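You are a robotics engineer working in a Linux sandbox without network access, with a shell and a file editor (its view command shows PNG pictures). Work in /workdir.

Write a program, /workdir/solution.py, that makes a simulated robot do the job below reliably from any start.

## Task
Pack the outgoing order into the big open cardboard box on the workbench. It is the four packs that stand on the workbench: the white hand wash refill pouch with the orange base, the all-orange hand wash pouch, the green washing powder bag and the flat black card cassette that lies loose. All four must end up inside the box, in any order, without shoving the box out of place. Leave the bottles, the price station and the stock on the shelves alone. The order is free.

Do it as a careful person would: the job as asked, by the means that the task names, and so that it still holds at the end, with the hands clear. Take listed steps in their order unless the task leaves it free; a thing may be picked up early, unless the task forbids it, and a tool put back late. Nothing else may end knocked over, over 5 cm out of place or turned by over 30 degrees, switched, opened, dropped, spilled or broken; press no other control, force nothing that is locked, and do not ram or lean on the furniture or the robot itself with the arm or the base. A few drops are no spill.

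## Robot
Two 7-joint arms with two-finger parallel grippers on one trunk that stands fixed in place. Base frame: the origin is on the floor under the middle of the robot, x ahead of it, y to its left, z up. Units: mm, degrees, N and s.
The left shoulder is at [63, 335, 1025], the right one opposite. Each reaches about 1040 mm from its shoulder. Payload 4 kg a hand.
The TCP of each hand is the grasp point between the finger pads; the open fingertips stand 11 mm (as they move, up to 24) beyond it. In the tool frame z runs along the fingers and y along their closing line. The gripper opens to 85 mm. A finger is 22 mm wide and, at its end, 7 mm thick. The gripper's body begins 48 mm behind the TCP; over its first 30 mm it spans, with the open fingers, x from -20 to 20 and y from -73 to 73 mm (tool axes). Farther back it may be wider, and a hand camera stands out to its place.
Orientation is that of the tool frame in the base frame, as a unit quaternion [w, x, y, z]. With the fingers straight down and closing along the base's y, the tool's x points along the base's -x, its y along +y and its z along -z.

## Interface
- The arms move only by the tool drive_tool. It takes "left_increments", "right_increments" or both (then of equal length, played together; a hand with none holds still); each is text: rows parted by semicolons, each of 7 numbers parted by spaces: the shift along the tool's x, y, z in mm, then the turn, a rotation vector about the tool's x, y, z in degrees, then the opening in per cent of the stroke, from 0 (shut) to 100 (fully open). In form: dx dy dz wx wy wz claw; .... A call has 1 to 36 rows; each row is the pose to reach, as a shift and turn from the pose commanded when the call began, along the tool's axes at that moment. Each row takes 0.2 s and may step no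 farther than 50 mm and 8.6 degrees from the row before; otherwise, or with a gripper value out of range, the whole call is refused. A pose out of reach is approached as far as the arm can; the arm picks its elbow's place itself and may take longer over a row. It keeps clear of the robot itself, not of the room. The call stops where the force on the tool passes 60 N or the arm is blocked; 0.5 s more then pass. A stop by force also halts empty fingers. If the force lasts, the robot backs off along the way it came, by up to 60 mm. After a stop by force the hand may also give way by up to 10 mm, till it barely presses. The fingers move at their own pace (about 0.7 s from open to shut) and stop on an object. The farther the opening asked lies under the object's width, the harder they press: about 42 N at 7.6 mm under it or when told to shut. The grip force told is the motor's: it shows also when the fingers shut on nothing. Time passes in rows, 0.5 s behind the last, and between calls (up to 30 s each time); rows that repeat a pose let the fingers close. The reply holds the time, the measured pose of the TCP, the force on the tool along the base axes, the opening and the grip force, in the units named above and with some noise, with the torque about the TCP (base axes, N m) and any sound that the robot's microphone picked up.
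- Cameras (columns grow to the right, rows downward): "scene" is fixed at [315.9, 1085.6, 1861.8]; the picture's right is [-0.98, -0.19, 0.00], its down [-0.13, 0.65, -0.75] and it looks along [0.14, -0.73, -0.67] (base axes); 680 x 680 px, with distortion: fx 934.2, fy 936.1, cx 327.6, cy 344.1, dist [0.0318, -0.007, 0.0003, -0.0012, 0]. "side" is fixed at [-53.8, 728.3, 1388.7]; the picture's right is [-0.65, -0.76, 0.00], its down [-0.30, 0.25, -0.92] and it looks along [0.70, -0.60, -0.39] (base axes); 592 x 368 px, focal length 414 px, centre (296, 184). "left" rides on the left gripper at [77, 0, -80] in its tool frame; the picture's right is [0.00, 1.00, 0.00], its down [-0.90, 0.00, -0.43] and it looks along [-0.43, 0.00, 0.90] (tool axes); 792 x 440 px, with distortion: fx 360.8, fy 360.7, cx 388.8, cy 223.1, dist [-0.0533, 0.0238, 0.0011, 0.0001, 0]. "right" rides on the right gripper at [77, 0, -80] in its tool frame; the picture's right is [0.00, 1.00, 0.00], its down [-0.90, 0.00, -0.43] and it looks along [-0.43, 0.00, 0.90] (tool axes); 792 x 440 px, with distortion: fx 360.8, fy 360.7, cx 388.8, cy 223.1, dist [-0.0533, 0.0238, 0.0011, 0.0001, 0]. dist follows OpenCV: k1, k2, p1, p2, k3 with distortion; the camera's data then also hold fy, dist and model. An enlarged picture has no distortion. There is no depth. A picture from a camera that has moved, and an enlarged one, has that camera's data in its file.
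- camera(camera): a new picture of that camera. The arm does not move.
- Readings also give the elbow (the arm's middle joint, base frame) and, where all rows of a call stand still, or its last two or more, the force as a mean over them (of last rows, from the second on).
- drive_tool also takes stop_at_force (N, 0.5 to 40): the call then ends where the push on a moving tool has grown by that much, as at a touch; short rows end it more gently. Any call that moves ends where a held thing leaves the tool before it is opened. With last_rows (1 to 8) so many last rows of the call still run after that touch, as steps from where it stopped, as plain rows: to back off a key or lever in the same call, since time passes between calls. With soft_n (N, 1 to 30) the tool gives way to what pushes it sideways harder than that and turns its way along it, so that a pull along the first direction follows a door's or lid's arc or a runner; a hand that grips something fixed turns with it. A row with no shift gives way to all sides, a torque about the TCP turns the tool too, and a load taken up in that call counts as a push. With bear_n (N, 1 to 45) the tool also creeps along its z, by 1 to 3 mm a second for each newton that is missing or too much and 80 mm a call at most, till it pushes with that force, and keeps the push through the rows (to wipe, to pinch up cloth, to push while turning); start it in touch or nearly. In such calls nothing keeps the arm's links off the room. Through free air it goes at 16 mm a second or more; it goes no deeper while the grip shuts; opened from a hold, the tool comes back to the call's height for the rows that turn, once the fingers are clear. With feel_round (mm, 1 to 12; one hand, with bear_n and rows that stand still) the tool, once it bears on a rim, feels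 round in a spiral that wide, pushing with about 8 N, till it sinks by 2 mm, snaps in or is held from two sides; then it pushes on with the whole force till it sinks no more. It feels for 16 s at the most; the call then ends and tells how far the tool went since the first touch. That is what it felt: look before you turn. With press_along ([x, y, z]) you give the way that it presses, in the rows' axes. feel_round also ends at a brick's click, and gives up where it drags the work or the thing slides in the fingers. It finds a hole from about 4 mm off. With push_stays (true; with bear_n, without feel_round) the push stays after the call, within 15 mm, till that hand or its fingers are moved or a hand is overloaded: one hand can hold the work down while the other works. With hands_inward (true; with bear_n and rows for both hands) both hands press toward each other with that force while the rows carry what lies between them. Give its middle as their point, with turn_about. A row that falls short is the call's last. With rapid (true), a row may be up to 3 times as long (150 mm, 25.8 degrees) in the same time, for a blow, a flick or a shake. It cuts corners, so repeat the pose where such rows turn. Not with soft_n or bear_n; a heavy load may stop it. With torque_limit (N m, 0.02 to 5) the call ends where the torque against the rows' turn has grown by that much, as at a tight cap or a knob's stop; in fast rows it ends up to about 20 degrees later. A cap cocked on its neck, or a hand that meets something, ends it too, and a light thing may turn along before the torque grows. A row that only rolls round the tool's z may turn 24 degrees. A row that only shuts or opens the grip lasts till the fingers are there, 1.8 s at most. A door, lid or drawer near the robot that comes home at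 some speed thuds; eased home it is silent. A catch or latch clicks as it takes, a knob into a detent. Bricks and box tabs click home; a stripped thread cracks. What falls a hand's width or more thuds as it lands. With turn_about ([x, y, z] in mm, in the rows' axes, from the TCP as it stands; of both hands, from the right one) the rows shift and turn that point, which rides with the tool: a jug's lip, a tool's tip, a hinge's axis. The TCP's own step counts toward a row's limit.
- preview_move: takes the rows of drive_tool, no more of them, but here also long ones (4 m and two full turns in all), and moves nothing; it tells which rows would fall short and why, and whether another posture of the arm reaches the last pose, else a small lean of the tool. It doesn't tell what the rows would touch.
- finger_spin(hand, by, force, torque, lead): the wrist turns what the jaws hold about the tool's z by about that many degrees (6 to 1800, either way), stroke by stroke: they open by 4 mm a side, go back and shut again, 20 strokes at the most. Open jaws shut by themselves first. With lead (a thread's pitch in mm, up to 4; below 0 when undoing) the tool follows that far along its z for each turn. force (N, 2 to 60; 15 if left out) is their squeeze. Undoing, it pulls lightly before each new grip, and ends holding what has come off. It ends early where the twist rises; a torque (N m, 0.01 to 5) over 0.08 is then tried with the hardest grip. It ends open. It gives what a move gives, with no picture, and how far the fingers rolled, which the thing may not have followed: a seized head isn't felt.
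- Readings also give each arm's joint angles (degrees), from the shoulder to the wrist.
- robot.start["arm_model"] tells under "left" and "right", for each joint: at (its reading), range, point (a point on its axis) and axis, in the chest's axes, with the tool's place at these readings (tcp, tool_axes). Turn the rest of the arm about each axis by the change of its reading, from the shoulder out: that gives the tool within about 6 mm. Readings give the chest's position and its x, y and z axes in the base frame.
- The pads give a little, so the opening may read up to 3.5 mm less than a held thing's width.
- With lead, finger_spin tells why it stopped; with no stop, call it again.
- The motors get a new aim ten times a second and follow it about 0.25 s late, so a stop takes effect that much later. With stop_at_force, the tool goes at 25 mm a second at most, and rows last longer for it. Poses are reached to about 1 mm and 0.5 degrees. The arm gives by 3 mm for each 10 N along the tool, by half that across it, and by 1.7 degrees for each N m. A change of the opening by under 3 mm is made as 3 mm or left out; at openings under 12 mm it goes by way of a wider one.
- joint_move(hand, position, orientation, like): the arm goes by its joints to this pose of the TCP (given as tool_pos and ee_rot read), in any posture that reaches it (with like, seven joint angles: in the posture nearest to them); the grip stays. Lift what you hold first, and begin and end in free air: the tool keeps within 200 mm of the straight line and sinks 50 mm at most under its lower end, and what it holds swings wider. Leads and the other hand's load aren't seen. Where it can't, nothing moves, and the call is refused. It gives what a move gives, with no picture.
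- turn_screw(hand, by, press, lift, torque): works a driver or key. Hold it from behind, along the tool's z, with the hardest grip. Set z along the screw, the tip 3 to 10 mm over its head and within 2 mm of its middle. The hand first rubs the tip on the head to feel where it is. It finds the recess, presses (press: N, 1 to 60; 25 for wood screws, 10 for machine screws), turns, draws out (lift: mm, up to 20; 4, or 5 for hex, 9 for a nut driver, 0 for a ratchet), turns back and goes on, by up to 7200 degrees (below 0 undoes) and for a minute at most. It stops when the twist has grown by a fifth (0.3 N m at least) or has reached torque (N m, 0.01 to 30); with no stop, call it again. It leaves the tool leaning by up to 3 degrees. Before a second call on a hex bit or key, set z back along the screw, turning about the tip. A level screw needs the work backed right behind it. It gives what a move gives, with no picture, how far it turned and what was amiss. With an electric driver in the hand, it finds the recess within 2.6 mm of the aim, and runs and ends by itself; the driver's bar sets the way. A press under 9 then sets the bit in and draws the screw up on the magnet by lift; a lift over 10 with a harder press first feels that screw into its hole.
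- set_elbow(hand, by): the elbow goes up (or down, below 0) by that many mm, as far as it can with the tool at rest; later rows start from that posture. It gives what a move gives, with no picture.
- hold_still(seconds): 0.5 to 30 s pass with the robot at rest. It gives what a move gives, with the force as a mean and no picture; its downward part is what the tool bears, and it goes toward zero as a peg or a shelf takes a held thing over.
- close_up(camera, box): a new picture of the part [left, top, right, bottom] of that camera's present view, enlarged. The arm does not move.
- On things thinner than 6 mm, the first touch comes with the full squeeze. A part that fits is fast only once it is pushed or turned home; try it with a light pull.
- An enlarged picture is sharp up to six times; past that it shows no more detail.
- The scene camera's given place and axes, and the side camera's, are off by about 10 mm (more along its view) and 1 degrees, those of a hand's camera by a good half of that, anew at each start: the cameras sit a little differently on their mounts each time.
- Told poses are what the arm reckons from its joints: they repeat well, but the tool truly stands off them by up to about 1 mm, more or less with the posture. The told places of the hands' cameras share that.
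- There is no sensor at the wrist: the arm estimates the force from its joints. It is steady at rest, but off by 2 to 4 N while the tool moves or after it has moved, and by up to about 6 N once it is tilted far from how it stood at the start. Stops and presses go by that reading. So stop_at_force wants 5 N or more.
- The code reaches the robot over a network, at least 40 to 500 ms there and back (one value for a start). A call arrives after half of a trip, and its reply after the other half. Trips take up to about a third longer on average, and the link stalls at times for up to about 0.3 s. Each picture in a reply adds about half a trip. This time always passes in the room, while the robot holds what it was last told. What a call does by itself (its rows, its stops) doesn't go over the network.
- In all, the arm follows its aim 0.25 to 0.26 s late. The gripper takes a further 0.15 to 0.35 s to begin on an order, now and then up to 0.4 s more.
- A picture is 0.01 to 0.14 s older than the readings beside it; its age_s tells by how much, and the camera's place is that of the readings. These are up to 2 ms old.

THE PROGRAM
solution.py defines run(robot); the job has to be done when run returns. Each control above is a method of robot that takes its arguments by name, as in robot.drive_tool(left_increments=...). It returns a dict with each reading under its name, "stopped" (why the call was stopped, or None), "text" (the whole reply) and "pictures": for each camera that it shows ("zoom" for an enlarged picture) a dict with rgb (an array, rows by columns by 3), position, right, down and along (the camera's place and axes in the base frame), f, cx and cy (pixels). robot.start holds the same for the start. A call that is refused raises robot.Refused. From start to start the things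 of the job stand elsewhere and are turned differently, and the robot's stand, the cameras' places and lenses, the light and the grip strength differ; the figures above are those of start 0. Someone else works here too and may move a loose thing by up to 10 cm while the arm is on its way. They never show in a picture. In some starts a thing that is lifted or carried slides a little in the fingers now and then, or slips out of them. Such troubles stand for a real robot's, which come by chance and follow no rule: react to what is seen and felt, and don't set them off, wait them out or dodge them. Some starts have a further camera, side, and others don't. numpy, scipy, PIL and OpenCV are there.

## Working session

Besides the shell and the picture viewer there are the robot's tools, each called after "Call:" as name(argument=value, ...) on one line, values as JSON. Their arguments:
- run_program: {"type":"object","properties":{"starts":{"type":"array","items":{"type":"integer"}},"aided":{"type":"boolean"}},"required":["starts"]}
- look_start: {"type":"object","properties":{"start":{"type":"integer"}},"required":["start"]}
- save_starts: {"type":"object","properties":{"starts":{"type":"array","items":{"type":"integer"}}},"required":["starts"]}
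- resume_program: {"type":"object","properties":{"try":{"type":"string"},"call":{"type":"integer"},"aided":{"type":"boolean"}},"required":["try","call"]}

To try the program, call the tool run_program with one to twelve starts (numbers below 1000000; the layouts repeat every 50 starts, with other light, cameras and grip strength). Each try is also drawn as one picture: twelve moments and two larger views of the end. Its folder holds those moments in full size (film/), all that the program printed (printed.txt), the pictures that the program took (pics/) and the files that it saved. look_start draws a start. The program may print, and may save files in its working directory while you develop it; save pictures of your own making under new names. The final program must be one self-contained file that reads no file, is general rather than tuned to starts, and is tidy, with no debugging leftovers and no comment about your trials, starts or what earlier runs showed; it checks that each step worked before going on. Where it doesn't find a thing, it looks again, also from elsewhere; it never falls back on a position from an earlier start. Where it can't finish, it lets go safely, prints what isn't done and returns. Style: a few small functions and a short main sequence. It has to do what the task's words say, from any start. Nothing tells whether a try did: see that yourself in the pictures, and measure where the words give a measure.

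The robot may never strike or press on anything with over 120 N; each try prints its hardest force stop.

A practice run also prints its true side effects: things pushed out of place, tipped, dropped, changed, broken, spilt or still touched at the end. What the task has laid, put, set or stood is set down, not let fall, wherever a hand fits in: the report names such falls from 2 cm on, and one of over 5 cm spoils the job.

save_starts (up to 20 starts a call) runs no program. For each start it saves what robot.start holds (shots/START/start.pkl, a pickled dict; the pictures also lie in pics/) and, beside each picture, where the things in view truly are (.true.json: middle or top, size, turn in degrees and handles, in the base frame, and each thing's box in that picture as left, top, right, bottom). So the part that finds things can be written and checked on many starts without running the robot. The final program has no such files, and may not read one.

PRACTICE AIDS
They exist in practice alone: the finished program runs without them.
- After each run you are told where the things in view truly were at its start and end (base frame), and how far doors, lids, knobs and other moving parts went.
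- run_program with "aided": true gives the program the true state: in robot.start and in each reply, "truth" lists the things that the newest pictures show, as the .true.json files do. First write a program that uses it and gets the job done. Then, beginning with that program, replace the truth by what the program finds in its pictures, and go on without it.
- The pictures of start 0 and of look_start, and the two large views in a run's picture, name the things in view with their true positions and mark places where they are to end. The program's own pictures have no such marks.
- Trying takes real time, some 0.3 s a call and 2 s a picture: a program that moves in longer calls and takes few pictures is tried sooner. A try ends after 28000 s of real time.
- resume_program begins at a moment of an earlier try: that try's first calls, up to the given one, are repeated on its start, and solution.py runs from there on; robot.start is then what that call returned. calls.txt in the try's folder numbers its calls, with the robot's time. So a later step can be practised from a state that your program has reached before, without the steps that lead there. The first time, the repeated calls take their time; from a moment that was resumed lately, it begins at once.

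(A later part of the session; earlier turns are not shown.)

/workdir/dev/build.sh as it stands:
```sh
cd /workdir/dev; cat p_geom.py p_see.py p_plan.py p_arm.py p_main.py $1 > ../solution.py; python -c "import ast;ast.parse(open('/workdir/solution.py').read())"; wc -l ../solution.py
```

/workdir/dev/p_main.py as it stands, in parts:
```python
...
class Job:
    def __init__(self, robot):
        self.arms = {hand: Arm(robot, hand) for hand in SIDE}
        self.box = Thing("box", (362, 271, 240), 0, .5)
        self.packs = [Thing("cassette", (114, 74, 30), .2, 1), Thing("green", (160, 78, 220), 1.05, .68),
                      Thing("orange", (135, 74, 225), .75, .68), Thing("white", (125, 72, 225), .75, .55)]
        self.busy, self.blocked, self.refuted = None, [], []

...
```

```bash
cd /workdir/dev; cat p_see.py; cat devlog.py; cat t_lee.py s_lee.py; cat sm.py
```

```text
# ---------------------------------------------------------------- seeing

class Camera:
    """A hand camera, with the error of its mount and the look of the bench in its colours."""

    def __init__(self):
        self.offset, self.wood = np.zeros(6), np.zeros(3)


class View:
    """A picture without distortion; `free` marks what the fingers do not hide."""

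    def __init__(self, picture, camera):
        self.camera = camera
        self.position = np.array(picture["position"])
        self.axes = np.array([picture[k] for k in ("right", "down", "along")])
        self.lens = np.array([[picture["f"], 0, picture["cx"]], [0, picture["fy"], picture["cy"]], [0, 0, 1]])
        self.rgb = cv2.undistort(picture["rgb"], self.lens, np.array(picture["dist"]))
        v, u = np.indices(self.rgb.shape[:2])
        x, y = (u - picture["cx"]) / picture["f"], (v - picture["cy"]) / picture["fy"] - .2
        fingers = (y > 0) & (abs(x) > .31 + .3 * y) & (abs(x) < .47 + 1.25 * y)
        self.free = cv2.erode(np.uint8(self.rgb.any(2) & ~fingers), np.ones((9, 9)), borderValue=0)
        r, g, b = cv2.split(np.log(cv2.GaussianBlur(np.float32(self.rgb), (0, 0), 1) + 6))
        self.tones = cv2.merge([r - b, g - (r + b) / 2, (r + g + b) / 3])

    def mount(self, offset):
        turn = Rotation.from_rotvec(offset[3:], degrees=True).as_matrix()
        return self.position + offset[:3] @ self.axes, turn.T @ self.axes

    def project(self, points):
        position, axes = self.mount(self.camera.offset)
        seen = np.float32(points - position) @ np.float32(self.lens @ axes).T
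        return seen[..., :2] / np.maximum(seen[..., 2:], 1)

    def index(self, pixels):
        row, column = (np.clip(pixels[..., 1 - k] + .5, 0, self.free.shape[k] - 1).astype(int) for k in (0, 1))
        return row * self.free.shape[1] + column

    def shows(self, thing, box):
        """The pixels in which a thing can appear: those in the box's mouth if it is packed, else the others."""
        if thing is box:
            return self.free.ravel()
        position, axes = self.mount(self.camera.offset)
        v, u = np.indices(self.free.shape)
        rays = np.dstack([u, v, np.ones_like(u)]) @ np.linalg.inv(self.lens).T @ axes
        depth = (position[2] - RIM) / np.maximum(-rays[..., 2:], 1e-3)
        mouth = inside(position + depth * rays, box) & (position[2] > RIM)
        return (self.free * (mouth == thing.packed)).ravel()

    @cached_property
    def evidence(self):
        """Pixel by pixel, blurred and sharp: the colours that the things have, then the edges by their direction."""
        warm, green, light = np.moveaxis(self.tones - self.camera.wood, -1, 0)
        cool = ramp(warm, -.06, -.14) * ramp(warm, -.7, -.5)
        colours = {"white": cool * ramp(green, .02, -.01) * ramp(light, -1.2, -.7),
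                   "green": np.maximum(cool * ramp(green, .01, .04), ramp(warm, .35, .15) * ramp(green, .05, .1)),
                   "orange": ramp(warm, .1, .35),
                   "vivid": ramp(warm, .55, .9),
                   "black": ramp(warm, -.05, -.2) * ramp(light - cv2.GaussianBlur(light, (0, 0), 12), 0, -.2),
                   "card": ramp(warm, -.2, -.08) * ramp(warm, .7, .4)}
        dx, dy = (cv2.Sobel(self.tones * np.float32([1, 2, 1.5]), -1, *order) / 8 for order in ((1, 0), (0, 1)))
        power = cv2.GaussianBlur((dx * dx + dy * dy).sum(2), (0, 0), 5) + .02 ** 2
        edges = [(dy * dy - dx * dx).sum(2) / power, -2 * (dx * dy).sum(2) / power]
        maps = np.float32(np.dstack([colours[name] for name in COLOURS] + edges) * self.free[..., None])
        return [np.float16(m).reshape(-1, maps.shape[2]) for m in (cv2.GaussianBlur(maps, (0, 0), 4), maps)]


def shared_points(views):
    """For each point that two views share: the numbers of the views, and its ray in each."""
    sift, rays, marks = cv2.SIFT_create(2500, contrastThreshold=.02), [], []
    for view in views:
        points, described = sift.detectAndCompute(view.rgb, view.free)
        rays.append(unit(np.array([(*point.pt, 1) for point in points]) @ np.linalg.inv(view.lens).T))
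        marks.append(described)
    return np.array([(i, j, *rays[i][best.queryIdx], *rays[j][best.trainIdx])
                     for j in range(len(views)) for i in range(j)
                     for best, second in cv2.BFMatcher().knnMatch(marks[i], marks[j], k=2)
                     if best.distance < .75 * second.distance])


def meet(mounts, pairs):
    """By how many pixels each pair of rays misses, how high over the bench they meet, and whether that is of use."""
    positions, axes = (np.array(part) for part in zip(*mounts))
    i, j = pairs[:, :2].T.astype(int)
    a, b = (pairs[:, None, 2:5] @ axes[i])[:, 0], (pairs[:, None, 5:] @ axes[j])[:, 0]
    base, normal = positions[j] - positions[i], np.cross(a, b)
    depths = np.array([dot(np.cross(base, ray), normal) / (dot(normal, normal) + 1e-9) for ray in (b, a)])
    miss = 360 * dot(base, unit(normal)) / (np.hypot(*depths) + 1e-9)
    return miss, positions[i, 2] + a[:, 2] * depths[0] - BENCH, (depths.min(0) > 180) & (dot(normal, normal) > .01)


def bench_tone(views):
    bench = np.mgrid[480:900:10, -450:450:10, BENCH:BENCH + 1].reshape(3, -1).T
    spots = [(view, view.index(view.project(bench))) for view in views]
    tones = np.vstack([view.tones.reshape(-1, 3)[at[view.free.flat[at] > 0]] for view, at in spots])
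    return np.median(tones[tones[:, 2] > np.median(tones[:, 2])], 0)


def calibrate(views, cameras):
    """Finds how the hand cameras sit on their mounts, and what colour each gives the bench."""
    def mounts(offsets):
        return [view.mount(offsets.reshape(-1, 6)[cameras.index(view.camera)]) for view in views]

    def errors(offsets):
        miss, height, _ = meet(mounts(offsets), pairs)
        return np.r_[miss, height[on_bench] / 5, offsets / spread]

    spread = np.tile([5, 5, 5, .5, .5, .5], len(cameras))
    offsets, on_bench, pairs = 0 * spread, [], shared_points(views)
    miss, _, usable = meet(mounts(offsets), pairs)
    pairs = pairs[usable & (abs(miss) < 10)]
    for scale in (3, 1, .5):
        offsets = least_squares(errors, offsets, loss="cauchy", f_scale=scale, x_scale=spread).x
        on_bench = abs(meet(mounts(offsets), pairs)[1]) < 10
    for camera, offset in zip(cameras, offsets.reshape(-1, 6)):
        camera.offset = offset
        camera.wood = bench_tone([view for view in views if view.camera is camera])


def ring(half_x, half_y, z, steps):
    corners = np.array([(half_x * x, half_y * y, z) for x, y in ((1, 1), (-1, 1), (-1, -1), (1, -1), (1, 1))])
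    return np.vstack([corners[0], between(corners, steps)])


def outline(thing):
    """Chains of points along a thing's edges, and spots on and round it by the colours that they may show."""
    w, t, h = thing.size
    top = FLOOR + h if thing.packed else BENCH + h
    if thing.name == "box":
        rims = [ring(w / 2 + out, t / 2 + out, RIM, 6) for out in (-1, 3, 7)]
        return rims, {"card": rims[1][1::2]}
    if not thing.soft:
        label = ring(45.5, 25, top, 4)
        return [label], {"black": ring(w / 2 - 6, t / 2 - 6, top, 2)[1:], "white": ring(33, 8, top, 2)[1:]}
    side = np.array([(w / 2 - inset, 0, top - down)
                     for down, inset in ((0, 0), (20, 1), (40, 3), (60, 6), (85, 9), (110, 12))])
    seam, brand, middle = ([(x * (w / 2 - 9 - down / 10), 0, top - down) for x in (-1, -.33, .33, 1)]
                           for down in (7, 35, 110))
    base = [(x, y * (t / 2 - 8), top - h + 20) for x in (-20, 20) for y in (-1, 1)]
    orange = "vivid" if thing.packed else "orange"
    spots = {"green": {"green": seam + brand + base, "green white": middle},
             "orange": {orange: middle + base, f"{orange} white": seam + brand},
             "white": {"white": seam, f"white {orange}": brand + middle, orange: base}}[thing.name]
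    if not thing.packed:
        spots["card"] = ring(w / 2 + 15, t / 2 + 35, BENCH, 2)[1:]
    return [np.linspace(side[0], side[0] * [-1, 1, 1], 13), side, side * [-1, 1, 1]], spots


def matcher(thing, views, box):
    """A function that tells how well the views agree with the thing standing at given poses."""
    chains, spots = outline(thing)
    points = np.vstack([*chains, *spots.values()])
    ends = np.cumsum([len(chain) for chain in chains])
    starts = np.setdiff1d(np.arange(ends[-1]), ends - 1)
    kinds = [kind for kind in spots for _ in spots[kind]]
    wanted = np.float32([[colour in kind for colour in COLOURS] for kind in kinds])
    groups = np.float32([[(kind == group) / len(spots[group]) for group in spots] for kind in kinds])
    masks = [view.shows(thing, box) for view in views]

    def match(poses, sharp):
        world = placed(points, poses)
        edges, colours, edges_seen, colours_seen = 0, 0, .15 * len(views), .15 * len(views)
        for view, mask in zip(views, masks):
            pixels, maps = view.project(world), view.evidence[sharp]
            step = pixels[:, starts + 1] - pixels[:, starts]
            dx, dy = step[..., 0], step[..., 1]
            edge, spot = view.index(pixels[:, starts] + step / 2), view.index(pixels[:, ends[-1]:])
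            along = (maps[edge, -2] * (dx * dx - dy * dy) + maps[edge, -1] * 2 * dx * dy) / (dx * dx + dy * dy + 4)
            edges += (2 * np.tanh(along / 2) * mask[edge]).mean(1)
            edges_seen += mask[edge].mean(1)
            colours += dot(maps[spot, :-2], wanted) * mask[spot] @ groups
            colours_seen += mask[spot] @ groups
        return (edges / edges_seen + .3) * (colours / colours_seen + .05).prod(1) ** (1 / len(spots))

    return match


def locate(thing, views, box, others, near, span):
    """The pose within a span of a given one that fits the views best, and how well it does."""
    match, span = matcher(thing, views, box), np.array(span)
    grid = (12, 12, 6 if thing is box else 12)
    steps = [np.linspace(-half, half, int(half / step) * 2 + 3) for half, step in zip(span, grid)]
    poses = near + np.stack(np.meshgrid(*steps), -1).reshape(-1, 3)
    feet = placed(np.array([(x * (thing.size[0] / 2 - 30), 0, BENCH) for x in (-1, 0, 1)]), poses)
    free = (clearance(feet, 0, others) > 20) & (abs(poses - BENCH_MIDDLE) <= BENCH_SPAN)[:, :2].all(1)
    poses = poses[free if thing is box else free & (inside(poses, box) == thing.packed)]
    if not len(poses):
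        return near, 0
    scores = np.concatenate([match(part, 0) for part in np.array_split(poses, len(poses) // 4000 + 1)])
    for count, spread in ((500, 5), (250, 4), (100, 3), (40, 2), (20, 1.5), (10, 1), (5, .5)):
        shifts = spread * np.vstack([np.zeros(3), RANDOM.standard_normal((5000 // count, 3))])
        guesses = np.clip(poses[np.argsort(-scores)[:count], None] + shifts, near - span, near + span)
        scores = match(guesses.reshape(-1, 3), 1).reshape(len(guesses), -1)
        poses, scores = guesses[np.arange(len(guesses)), scores.argmax(1)], scores.max(1)
    return poses[scores.argmax()], scores.max()


import pickle, time, builtins, traceback
np.set_printoptions(precision=1, suppress=True, linewidth=200)
NAMES={'cassette':'card cassette','white':'hand wash refill pouch','orange':'sandal hand wash pouch','green':'washing powder bag','box':'open cardboard box'}
TRUTH={}; STATE={'n':0,'tag':'','t':0}
def log(*a):
    with open('log.txt','a') as f: builtins.print(*a,file=f)
def print(*a): log('PRINT',*a); builtins.print(*a)
def _look(self):
    r=self.robot.camera(camera=self.hand)
    for t in r.get('truth') or []: TRUTH[t['name']]=t
    p=dict(r['pictures'][self.hand]); p['rgb']=cv2.imencode('.png',p['rgb'])[1]; STATE['n']+=1
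    import sys; tag=sys._getframe(1).f_code.co_name
    if tag=='look_round': tag=sys._getframe(2).f_code.co_name
    pickle.dump({'pic':p,'pose':self.pose,'hand':self.hand,'gap':self.gap,'truth':dict(TRUTH),'cam':(self.camera.offset,self.camera.wood),
                 'things':[(t.name,t.pose,t.packed) for t in (STATE['job'].box,*STATE['job'].packs)]},open(f"v{STATE['n']:03d}_{tag}.pkl",'wb'))
    return View(r['pictures'][self.hand],self.camera)
Arm.look=_look
_locate=locate
def locate(thing,views,*a,**k):
    p,s=_locate(thing,views,*a,**k); t=TRUTH.get(NAMES[thing.name]); e=''
    if t and p is not None: e=f"err {np.array([*turned(p[:2]-t['centre'][:2],-p[2]),wrap(p[2]-t.get('yaw',np.nan),180)])} z{t['centre'][2]:.0f}"
    log(f"  loc v{STATE['n']} {thing.name}{' IN' if thing.packed else ''} n={len(views)} {p} s={s:.2f} was {thing.pose} {e}"); return p,s
locate=locate
def swivel(a):
    p=a.pose; reach=p[:3]-WRIST*tool_axes(p)[2]-shoulder(a.hand); out=unit(reach); ac=unit(np.cross([0,0,1],out)); e=a.read('elbow')-shoulder(a.hand)
    return np.degrees(np.arctan2(e@ac,e@np.cross(out,ac)))
_drive=Arm.drive
def _d(self,poses,**o):
    ok=_drive(self,poses,**o); import sys; fr=sys._getframe(1)
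    while fr.f_code.co_name in('move','grip','settle','drags','<lambda>','<genexpr>','drive'): fr=fr.f_back
    f=fr.f_code.co_name.replace('strip','let_go')
    err=self.pose-poses[-1]; x=''
    for t in self.reply.get('truth') or []: TRUTH[t['name']]=t
    if f in('carry','lower','let_go') and STATE.get('pack') and TRUTH:
        c=np.array(TRUTH[NAMES[STATE['pack']]]['centre']); b=TRUTH[NAMES['box']]
        cu=turned(np.array(TRUTH[NAMES[STATE['pack']]].get('corners',[c]))-self.pose[:3],-self.pose[3])[0]
        x=f" ext={cu.min():.0f}:{cu.max():.0f} uvz={np.r_[turned(c[:2]-self.pose[:2],-self.pose[3]),c[2]-self.pose[2]].round().astype(int)} box={b['centre'][:2]}{b.get('yaw')}"
    if 1:
        log(f"    {f} t={self.reply['time_s']:.0f} {self.hand[0]} {self.pose} err={err[:3]}{'' if np.abs(err[3:]).max()<2 else err[3:]} F={self.read('force')} w={self.read('width')} j={self.read('joint angles').round().astype(int)} sw={swivel(self):.0f}{x} {'' if ok else 'STOP '+(self.reply['stopped'] or '           short')[11:70]}")
    return ok
Arm.drive=_d
_travel=Arm.travel
def _t(self,pose):
    _travel(self,pose); err=self.pose-pose
    log(f"    travel t={self.reply['time_s']:.0f} {self.hand[0]} {self.pose} err={err[:3]} j={self.read('joint angles').round().astype(int)} sw={swivel(self):.0f} {'STOP '+self.reply['stopped'] if self.reply['stopped'] else ''}")
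Arm.travel=_t
_schedule=schedule
def schedule(*a):
    t=time.process_time(); o=_schedule(*a); sp=[as_packed(p,a[2]) for p in o]; c=max(trouble(p,a[2],a[1]+sp[:k]+o[k+1:],[],p.plan[None])[0] for k,p in enumerate(o))
    log(f'PLAN {c:.1f} {time.process_time()-t:.0f}s',[p.name for p in o],o[0].plan.round()); return o
for _n in ('take','carry','let_go','tour'):
    def _w(f,n):
        def g(self,*a,**k):
            if n!='tour': STATE['pack']=a[1].name
            r=f(self,*a,**k)
            if n=='take' and r: log('WAY',*[w.round().astype(int) for w in self.way(a[1])[[1,4,6,7]]],'gf',a[0].read('gripper_force'))
            if n!='tour': log(f'{n.upper()} {a[1].name} -> {r if n!="carry" else a[1].packed}')
            else: log('TOUR')
            return r
        return g
    setattr(Job,_n,_w(getattr(Job,_n),_n))
_init=Job.__init__
def _i(self,robot):
    _init(self,robot); STATE['job']=self
    for t in robot.start.get('truth') or []: TRUTH[t['name']]=t
    pickle.dump({h:robot.start['pictures'][h]|{'rgb':cv2.imencode('.png',robot.start['pictures'][h]['rgb'])[1]} for h in SIDE},open('v000_start.pkl','wb'))
Job.__init__=_i
_run=run
def run(robot):
    try: _run(robot)
    except Exception: log('CRASH',traceback.format_exc())
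    log('END',[(p.name,p.pose) for p in STATE['job'].known()])
import sys,time
from ld import *
def margins(p,box,others):
    way=transfer(p,box,p.plan[None]); things=[box,*others]
    poses=np.concatenate([way[:,:3],between(way[:,2:4],3),way[:,3:5].mean(1,keepdims=True),way[:,4:5],between(way[:,4:6],3),way[:,6:7]],1)
    c,r,sp=arm_body(p.hand,poses,p.gap,p.kg*(np.arange(12)>1)[:,None])
    q=replace(p,leeway=0); body,sz=pack_body(q,way[:,1:2],np.concatenate([poses[:,1:-1],way[:,7:]],1)); room=clearance(body,sz,things)
    return sp.min(),clearance(c,r,things).min(),room[0,6:].min(),abs(poses[...,4]-poses[:,:1,4]).max(),max(p.plan[11],0)
def lateral(spot,things):
    t=np.radians(np.arange(0,360,10)); e=np.c_[72*np.cos(t),39*np.sin(t),0*t+790]
    for off in range(0,100,2):
        if min(clearance(placed(e+[0,s*off,0],spot.pose),0,things) for s in(1,-1))<0: break
    return off
def one(a):
    st,k=a; T=things_true(st); box=T[0]; T[2].leeway=k; t=time.process_time(); o=schedule(T[1:],[],box)
    sp=[replace(as_packed(p,box),leeway=0) for p in o]; c=max(trouble(p,box,sp[:k]+o[k+1:],[],p.plan[None])[0] for k,p in enumerate(o))
    g=[p.name for p in o].index('green'); M=np.array([margins(p,box,sp[:k]+o[k+1:]) for k,p in enumerate(o)])
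    return st,k,c,time.process_time()-t,g,lateral(sp[g],[box]),lateral(sp[g],sp[:g]+sp[g+1:]),*M[:,:3].min(0),M[g,3],M[:,4].max()
if __name__=='__main__':
    from multiprocessing import Pool
    K=list(map(int,sys.argv[1].split(','))); L=list(map(int,sys.argv[2:])) or range(50)
    with Pool(2) as P: R=np.array(P.map(one,[(s,k) for s in L for k in K],1))
    np.save('out/lee_'+sys.argv[1],R)
import sys,numpy as np
np.set_printoptions(precision=0,suppress=True,linewidth=200)
for f in sys.argv[1:]:
    R=np.load(f'out/lee_{f}.npy')
    for k in np.unique(R[:,1]):
        A=R[R[:,1]==k]; print('k',k,'last',(A[:,4]==3).mean(),'time',A[:,3].mean().round())
        for n,i in zip('cost wall packs spare hand putting swing drop'.split(),(2,5,6,7,8,9,10,11)): print('  ',n,np.percentile(A[:,i],[0,5,10,25,50,75,90,100]))
        print('   low wall',A[A[:,5]<32][:,[0,5]].astype(int).tolist())
import sys,re,glob
import numpy as np
def nums(s): return np.array(re.findall(r'-?\d+\.?\d*|nan',s),float)
for run in sys.argv[1:]:
  for d in sorted(glob.glob(f'/workdir/runs/{run}*'),key=lambda d:(d.split('_')[0],int(d.split('start')[1]))):
    nlg=0; out=[]; maxsw=0; ins={}
    for l in open(d+'/log.txt'):
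        l=l.rstrip()
        m=re.search(r'sw=(-?\d+)',l)
        if m: maxsw=max(maxsw,abs(float(m[1])))
        if l.startswith('  loc'):
            m=re.match(r'  loc v(\d+) (\w+)( IN)? n=(\d+) (\[[^\]]*\]) s=(\S+) was (None|\[[^\]]*\]) ?(err (\[[^\]]*\]))?',l)
            e=nums(m[9]) if m[9] else np.zeros(3); n=int(m[4]); s=float(m[6]); big=np.nanmax(np.abs(e))
            if m[3]: ins.setdefault(m[2][0],[]).append(f'{s:.1f}/{np.hypot(*e[:2]):.0f}')
            elif n<3 and m[2]!='box': out.append(f'{m[2][0].upper() if n==2 else m[2][0]}{s:.1f}'+(f'!v{m[1]}{e.round().tolist()}' if big>6 else ''))
            elif n>2 and (s<.5 or big>9) and not (m[2] in('white','orange') and big>60 and s>.4): out.append(f'S:{m[2]}{s:.2f}{e.round().tolist()}')
            elif n==2 and big>7: out.append(f'box{s:.1f}{e.round().tolist()}')
        elif l.startswith('PLAN'):
            c=float(l.split()[1]); 
            if c>4: out.append('P'+'/'.join(l.split()[1:3]))
        elif l.startswith(('TAKE','LOWER','LET_GO','CARRY')):
            if l.endswith('False'): out.append(l.replace(' -> False','✗'))
            elif l.startswith('CARRY'): out.append('✓')
            elif l.startswith('LET_GO'):
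                if nlg>7: out.append(f'SNAG{nlg}')
                nlg=0
        elif l.lstrip().startswith('let_go'): nlg+=1
        elif l.startswith('TOUR'): out.append('T')
        elif l.startswith(('PRINT','CRASH','Trace','  File','Value','Type','Index','Attr')): out.append(l[:150])
        elif 'STOP' in l and not l.lstrip().startswith(('lower',)):
            out.append('STOP@'+l.split()[0]+l.split()[1]+('(slip)' if 'held' in l or 'left the' in l else ''))
        elif l.lstrip().startswith(('carry','take','travel','rise')):
            e=nums(re.search(r'err=(\[[^\]]*\])',l)[1])
            if np.abs(e).max()>5: out.append('short@'+l.split()[0]+l.split()[1]+str(e.round().tolist()))
    print(d.split('/')[-1],' '.join(out),f'sw{maxsw:.0f}',' '.join(k+':'+','.join(v) for k,v in ins.items()))
```

```bash
cd /workdir/dev; sed -i 's/Thing("green", (160, 78, 220), 1.05, .68),/Thing("green", (160, 78, 220), 1.05, .68, 18),/' p_main.py; grep -n 'Thing("' p_main.py; sh build.sh devlog.py; export OMP_NUM_THREADS=1; cat ld.py | head -40; time timeout 560 python t_lee.py 25; python s_lee.py 0,18 25
```

```text
8:        self.box = Thing("box", (362, 271, 240), 0, .5)
9:        self.packs = [Thing("cassette", (114, 74, 30), .2, 1), Thing("green", (160, 78, 220), 1.05, .68, 18),
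10:                      Thing("orange", (135, 74, 225), .75, .68), Thing("white", (125, 72, 225), .75, .55)]
1003 ../solution.py
from common import *
import time,sys
for f in ('p_geom','p_plan','p_see'): exec(open(f'/workdir/dev/{f}.py').read())
def things():
    return {t.name:t for t in [Thing('box',(362,271,240),0,.75),Thing('cassette',(114,74,30),.2,1.5),Thing('green',(160,78,220),1.05,1.1),Thing('white',(125,72,225),.75,.8),Thing('orange',(135,74,225),.75,1.1)]}
def survey(d):
    cams={h:Camera() for h in SIDE}; rs=[rec(f'{d}/sv_{h}_{k}.pkl') for h in SIDE for k in range(4)]
    views=[View(r['pic'],cams[r['hand']]) for r in rs]; key='/workdir/dev/out/cam_'+d.split('/')[-1]+'.pkl'
    if os.path.exists(key):
        for c,v in zip(cams.values(),pickle.load(open(key,'rb'))): c.offset,c.wood=v
    else:
        calibrate(views,list(cams.values())); pickle.dump([(c.offset,c.wood) for c in cams.values()],open(key,'wb'))
    return cams,views,rs[-1]
def perr(p,t):
    u,v=turned(p[:2]-t[:2],-t[2]); return np.array([u,v,wrap(p[2]-t[2],180)])
def things_true(st):
    d,T=load(st); th=things()
    for n,t in th.items():
        r=T[NAMES[n]]; t.pose=np.array([*r['centre'][:2],r.get('yaw',0)],float)
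    return [th[n] for n in ('box','cassette','green','white','orange')]
def full(d):
    """cameras and first-tour views of a full run, with true things"""
    cams={h:Camera() for h in SIDE}; st=pickle.load(open(d+'/v000_start.pkl','rb'))
    rs=[rec(f) for f in sorted(glob.glob(d+'/v*_tour.pkl'))[:8]]
    views=[View(st[h]|{'rgb':cv2.imdecode(st[h]['rgb'],1)},cams[h]) for h in SIDE]+[View(r['pic'],cams[r['hand']]) for r in rs]
    key='/workdir/dev/out/cam2_'+d.split('/')[-1]+'.pkl'
    if os.path.exists(key):
        for c,v in zip(cams.values(),pickle.load(open(key,'rb'))): c.__dict__.update(v)
    else:
        calibrate(views,list(cams.values())); pickle.dump([c.__dict__ for c in cams.values()],open(key,'wb'))
    T=things()
    for n,t in T.items(): t.pose=tp(rs[-1],n)
    return cams,views,T
def fulls(*runs): return sorted(os.path.dirname(f) for r in runs for f in glob.glob(f'/workdir/runs/{r}*/v008_tour.pkl'))
k 0.0 last 0.96 time 12.0
   cost [ 1.  1.  1.  2.  3.  5.  8. 31.]
   wall [20. 22. 22. 24. 28. 54. 96. 98.]
   packs [ 0.  4.  4.  8. 12. 16. 20. 36.]
   spare [ 0.  0.  0.  3. 10. 13. 15. 17.]
   hand [-7.  8.  9. 10. 14. 18. 20. 24.]
   putting [-10.   7.  10.  10.  12.  14.  17.  19.]
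   swing [ 2.  2.  2.  5.  7. 10. 13. 18.]
   drop [ 0.  0.  0.  0.  0. 18. 28. 40.]
   low wall [[3, 28], [5, 22], [8, 24], [10, 28], [11, 22], [12, 24], [14, 22], [15, 28], [16, 24], [20, 28], [22, 28], [23, 26], [25, 26], [26, 22], [27, 28], [31, 22], [32, 20], [33, 28], [34, 24], [37, 24], [41, 22], [42, 28], [43, 24], [44, 24], [46, 24], [48, 30], [49, 22]]
k 18.0 last 1.0 time 15.0
   cost [ 1.  2.  2.  2.  4.  6.  8. 31.]
   wall [28. 30. 32. 34. 38. 42. 63. 98.]
   packs [ 0. 18. 20. 22. 29. 34. 36. 48.]
   spare [-0.  0.  0.  2.  9. 14. 14. 16.]
   hand [-10.   8.   8.   9.  14.  17.  19.  24.]
   putting [-10.   5.   8.  10.  12.  14.  15.  19.]
   swing [ 2.  2.  5.  6.  9. 12. 14. 15.]
   drop [ 0.  0.  0.  0.  0. 16. 28. 35.]
   low wall [[10, 30], [15, 30], [21, 30], [24, 28], [33, 30]]
k 25.0 last 1.0 time 16.0
   cost [ 1.  2.  2.  3.  4.  7. 11. 31.]
   wall [26. 33. 36. 38. 40. 46. 56. 98.]
   packs [ 0. 22. 24. 30. 36. 40. 44. 70.]
   spare [-0.  0.  0.  3.  8. 13. 14. 16.]
   hand [-10.   8.   8.   9.  12.  18.  19.  21.]
   putting [-10.   3.   6.   9.  11.  15.  16.  19.]
   swing [ 1.  3.  5.  7.  9. 13. 15. 15.]
   drop [ 0.  0.  0.  0.  3. 15. 26. 37.]
   low wall [[24, 26], [31, 30]]
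real	6m44.522s
user	12m3.896s
sys	1m9.652s
```

```bash
cd /workdir/dev; sed -i 's/1.05, .68, 18),/1.05, .68, 20),/' p_main.py; sh build.sh devlog.py
```

```text
1003 ../solution.py
```

Call:
run_program(starts=[300,42,47,10,18,24], aided=true)

```text
start 300: the program ran to its end; ended at 399 s after 143 calls; force stops 0; side effects: none; picture: runs/103_start300/film.png
truly, at the start (base frame, mm): card cassette middle [554.0, 319.0, 775.0], turned -165.0 degrees; open cardboard box middle [716.0, 21.0, 880.0], turned 78.0 degrees; sandal hand wash pouch middle [514.0, -435.0, 872.0], turned -136.0 degrees; washing powder bag middle [611.0, 484.0, 870.0], turned 58.0 degrees; hand wash refill pouch middle [768.0, -329.0, 872.0], turned -101.0 degrees
truly, at the end (base frame, mm): card cassette middle [738.0, -80.0, 781.0], turned 133.0 degrees; open cardboard box middle [716.0, 21.0, 880.0], turned 78.0 degrees; sandal hand wash pouch middle [633.0, -13.0, 877.0]; washing powder bag middle [676.0, 119.0, 875.0]; hand wash refill pouch middle [783.0, 42.0, 877.0]
truly, parts that move: price station power key slides from 0 (shut) to 2 (open) mm: -0 at the start, -0 to -0 on the way, -0 at the end; price station lid turns from 0 (shut) to 92 (open) degrees: -0 at the start, -0 to -0 on the way, -0 at the end; price station print key slides from 0 (shut) to 2 (open) mm: -0 at the start, -0 to -0 on the way, -0 at the end

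start 42: the program ran to its end; ended at 382 s after 147 calls; force stops 0; side effects: none; picture: runs/103_start42/film.png
truly, at the start (base frame, mm): card cassette middle [715.0, 586.0, 775.0], turned -10.0 degrees; open cardboard box middle [673.0, 139.0, 880.0], turned 15.0 degrees; sandal hand wash pouch middle [488.0, -315.0, 872.0], turned -30.0 degrees; washing powder bag middle [813.0, 443.0, 870.0], turned -84.0 degrees; hand wash refill pouch middle [687.0, -225.0, 872.0], turned -82.0 degrees
truly, at the end (base frame, mm): card cassette middle [760.0, 128.0, 781.0], turned -16.0 degrees; open cardboard box middle [673.0, 139.0, 880.0], turned 15.0 degrees; sandal hand wash pouch middle [658.0, 212.0, 877.0]; washing powder bag middle [529.0, 138.0, 875.0]; hand wash refill pouch middle [626.0, 70.0, 877.0]
truly, parts that move: price station power key slides from 0 (shut) to 2 (open) mm: -0 at the start, -0 to -0 on the way, -0 at the end; price station lid turns from 0 (shut) to 92 (open) degrees: -0 at the start, -0 to -0 on the way, -0 at the end; left workbench drawer slides from 0 (shut) to 475 (open) mm: 0 at the start, 0 to 0 on the way, 0 at the end; middle workbench drawer slides from 0 (shut) to 475 (open) mm: 0 at the start, 0 to 0 on the way, 0 at the end; price station print key slides from 0 (shut) to 2 (open) mm: -0 at the start, -0 to -0 on the way, -0 at the end; right workbench drawer slides from 0 (shut) to 475 (open) mm: 0 at the start, 0 to 0 on the way, 0 at the end
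The green pack was set down in the box, but could not be made out there.

start 47: the program ran to its end; ended at 355 s after 143 calls; force stops 0; side effects: none; picture: runs/103_start47/film.png
truly, at the start (base frame, mm): card cassette middle [393.0, 435.0, 775.0], turned -72.0 degrees; open cardboard box middle [638.0, 58.0, 880.0], turned -33.0 degrees; sandal hand wash pouch middle [421.0, -508.0, 872.0], turned 0.0 degrees; washing powder bag middle [707.0, 429.0, 870.0], turned -141.0 degrees; hand wash refill pouch middle [475.0, -329.0, 872.0], turned -51.0 degrees
truly, at the end (base frame, mm): card cassette middle [729.0, 18.0, 781.0], turned -155.0 degrees; open cardboard box middle [638.0, 58.0, 880.0], turned -33.0 degrees; sandal hand wash pouch middle [512.0, 91.0, 877.0]; washing powder bag middle [646.0, 140.0, 875.0]; hand wash refill pouch middle [592.0, 13.0, 877.0]
truly, parts that move: price station power key slides from 0 (shut) to 2 (open) mm: -0 at the start, -0 to -0 on the way, -0 at the end; price station lid turns from 0 (shut) to 92 (open) degrees: -0 at the start, -0 to -0 on the way, -0 at the end; price station print key slides from 0 (shut) to 2 (open) mm: -0 at the start, -0 to -0 on the way, -0 at the end

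start 10: the program ran to its end; ended at 361 s after 144 calls; force stops 0; side effects: powder was dropped, not set down; washing powder bag was let fall 6 cm into its place; picture: runs/103_start10/film.png
truly, at the start (base frame, mm): card cassette middle [548.0, 404.0, 775.0], turned 56.0 degrees; open cardboard box middle [637.0, -49.0, 880.0], turned 47.0 degrees; sandal hand wash pouch middle [519.0, -548.0, 872.0], turned 54.0 degrees; washing powder bag middle [849.0, 420.0, 870.0], turned -89.0 degrees; hand wash refill pouch middle [820.0, -414.0, 872.0], turned 104.0 degrees
truly, at the end (base frame, mm): card cassette middle [756.0, -21.0, 781.0], turned 21.0 degrees; open cardboard box middle [638.0, -49.0, 880.0], turned 47.0 degrees; sandal hand wash pouch middle [519.0, -61.0, 877.0]; washing powder bag middle [675.0, -44.0, 813.0]; hand wash refill pouch middle [611.0, -145.0, 877.0]
truly, parts that move: left workbench drawer slides from 0 (shut) to 475 (open) mm: 0 at the start, 0 to 0 on the way, 0 at the end; middle workbench drawer slides from 0 (shut) to 475 (open) mm: 0 at the start, 0 to 0 on the way, 0 at the end; price station power key slides from 0 (shut) to 2 (open) mm: -0 at the start, -0 to -0 on the way, -0 at the end; price station lid turns from 0 (shut) to 92 (open) degrees: -0 at the start, -0 to -0 on the way, -0 at the end; price station print key slides from 0 (shut) to 2 (open) mm: -0 at the start, -0 to -0 on the way, -0 at the end; right workbench drawer slides from 0 (shut) to 475 (open) mm: 0 at the start, 0 to 0 on the way, 0 at the end

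start 18: the program ran to its end; ended at 461 s after 157 calls; force stops 0; side effects: none; picture: runs/103_start18/film.png
truly, at the start (base frame, mm): card cassette middle [586.0, 405.0, 775.0], turned 87.0 degrees; open cardboard box middle [852.0, 48.0, 880.0], turned 145.0 degrees; sandal hand wash pouch middle [488.0, -154.0, 872.0], turned -94.0 degrees; washing powder bag middle [804.0, 363.0, 870.0], turned -5.0 degrees; hand wash refill pouch middle [672.0, -381.0, 872.0], turned -10.0 degrees
truly, at the end (base frame, mm): card cassette middle [949.0, 49.0, 781.0], turned -26.0 degrees; open cardboard box middle [852.0, 48.0, 880.0], turned 145.0 degrees; sandal hand wash pouch middle [866.0, -72.0, 850.0]; washing powder bag middle [849.0, 74.0, 823.0]; hand wash refill pouch middle [777.0, -2.0, 853.0]
truly, parts that move: price station power key slides from 0 (shut) to 2 (open) mm: -0 at the start, -0 to -0 on the way, -0 at the end; price station lid turns from 0 (shut) to 92 (open) degrees: -0 at the start, -0 to -0 on the way, -0 at the end; price station print key slides from 0 (shut) to 2 (open) mm: -0 at the start, -0 to -0 on the way, -0 at the end

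start 24: the program ran to its end; ended at 392 s after 144 calls; force stops 0; side effects: none; picture: runs/103_start24/film.png
truly, at the start (base frame, mm): card cassette middle [499.0, 223.0, 775.0], turned -75.0 degrees; open cardboard box middle [912.0, 29.0, 880.0], turned -157.0 degrees; sandal hand wash pouch middle [510.0, -260.0, 872.0], turned -179.0 degrees; washing powder bag middle [706.0, 439.0, 870.0], turned -42.0 degrees; hand wash refill pouch middle [596.0, -384.0, 872.0], turned 134.0 degrees
truly, at the end (base frame, mm): card cassette middle [952.0, 34.0, 781.0], turned 172.0 degrees; open cardboard box middle [907.0, 29.0, 880.0], turned -156.0 degrees; sandal hand wash pouch middle [820.0, -22.0, 877.0]; washing powder bag middle [806.0, 69.0, 875.0]; hand wash refill pouch middle [833.0, -97.0, 877.0]
truly, parts that move: price station power key slides from 0 (shut) to 2 (open) mm: -0 at the start, -0 to -0 on the way, -0 at the end; left workbench drawer slides from 0 (shut) to 475 (open) mm: 0 at the start, 0 to 0 on the way, 0 at the end; middle workbench drawer slides from 0 (shut) to 475 (open) mm: 0 at the start, 0 to 0 on the way, 0 at the end; price station lid turns from 0 (shut) to 92 (open) degrees: -0 at the start, -0 to -0 on the way, -0 at the end; price station print key slides from 0 (shut) to 2 (open) mm: -0 at the start, -0 to -0 on the way, -0 at the end
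```

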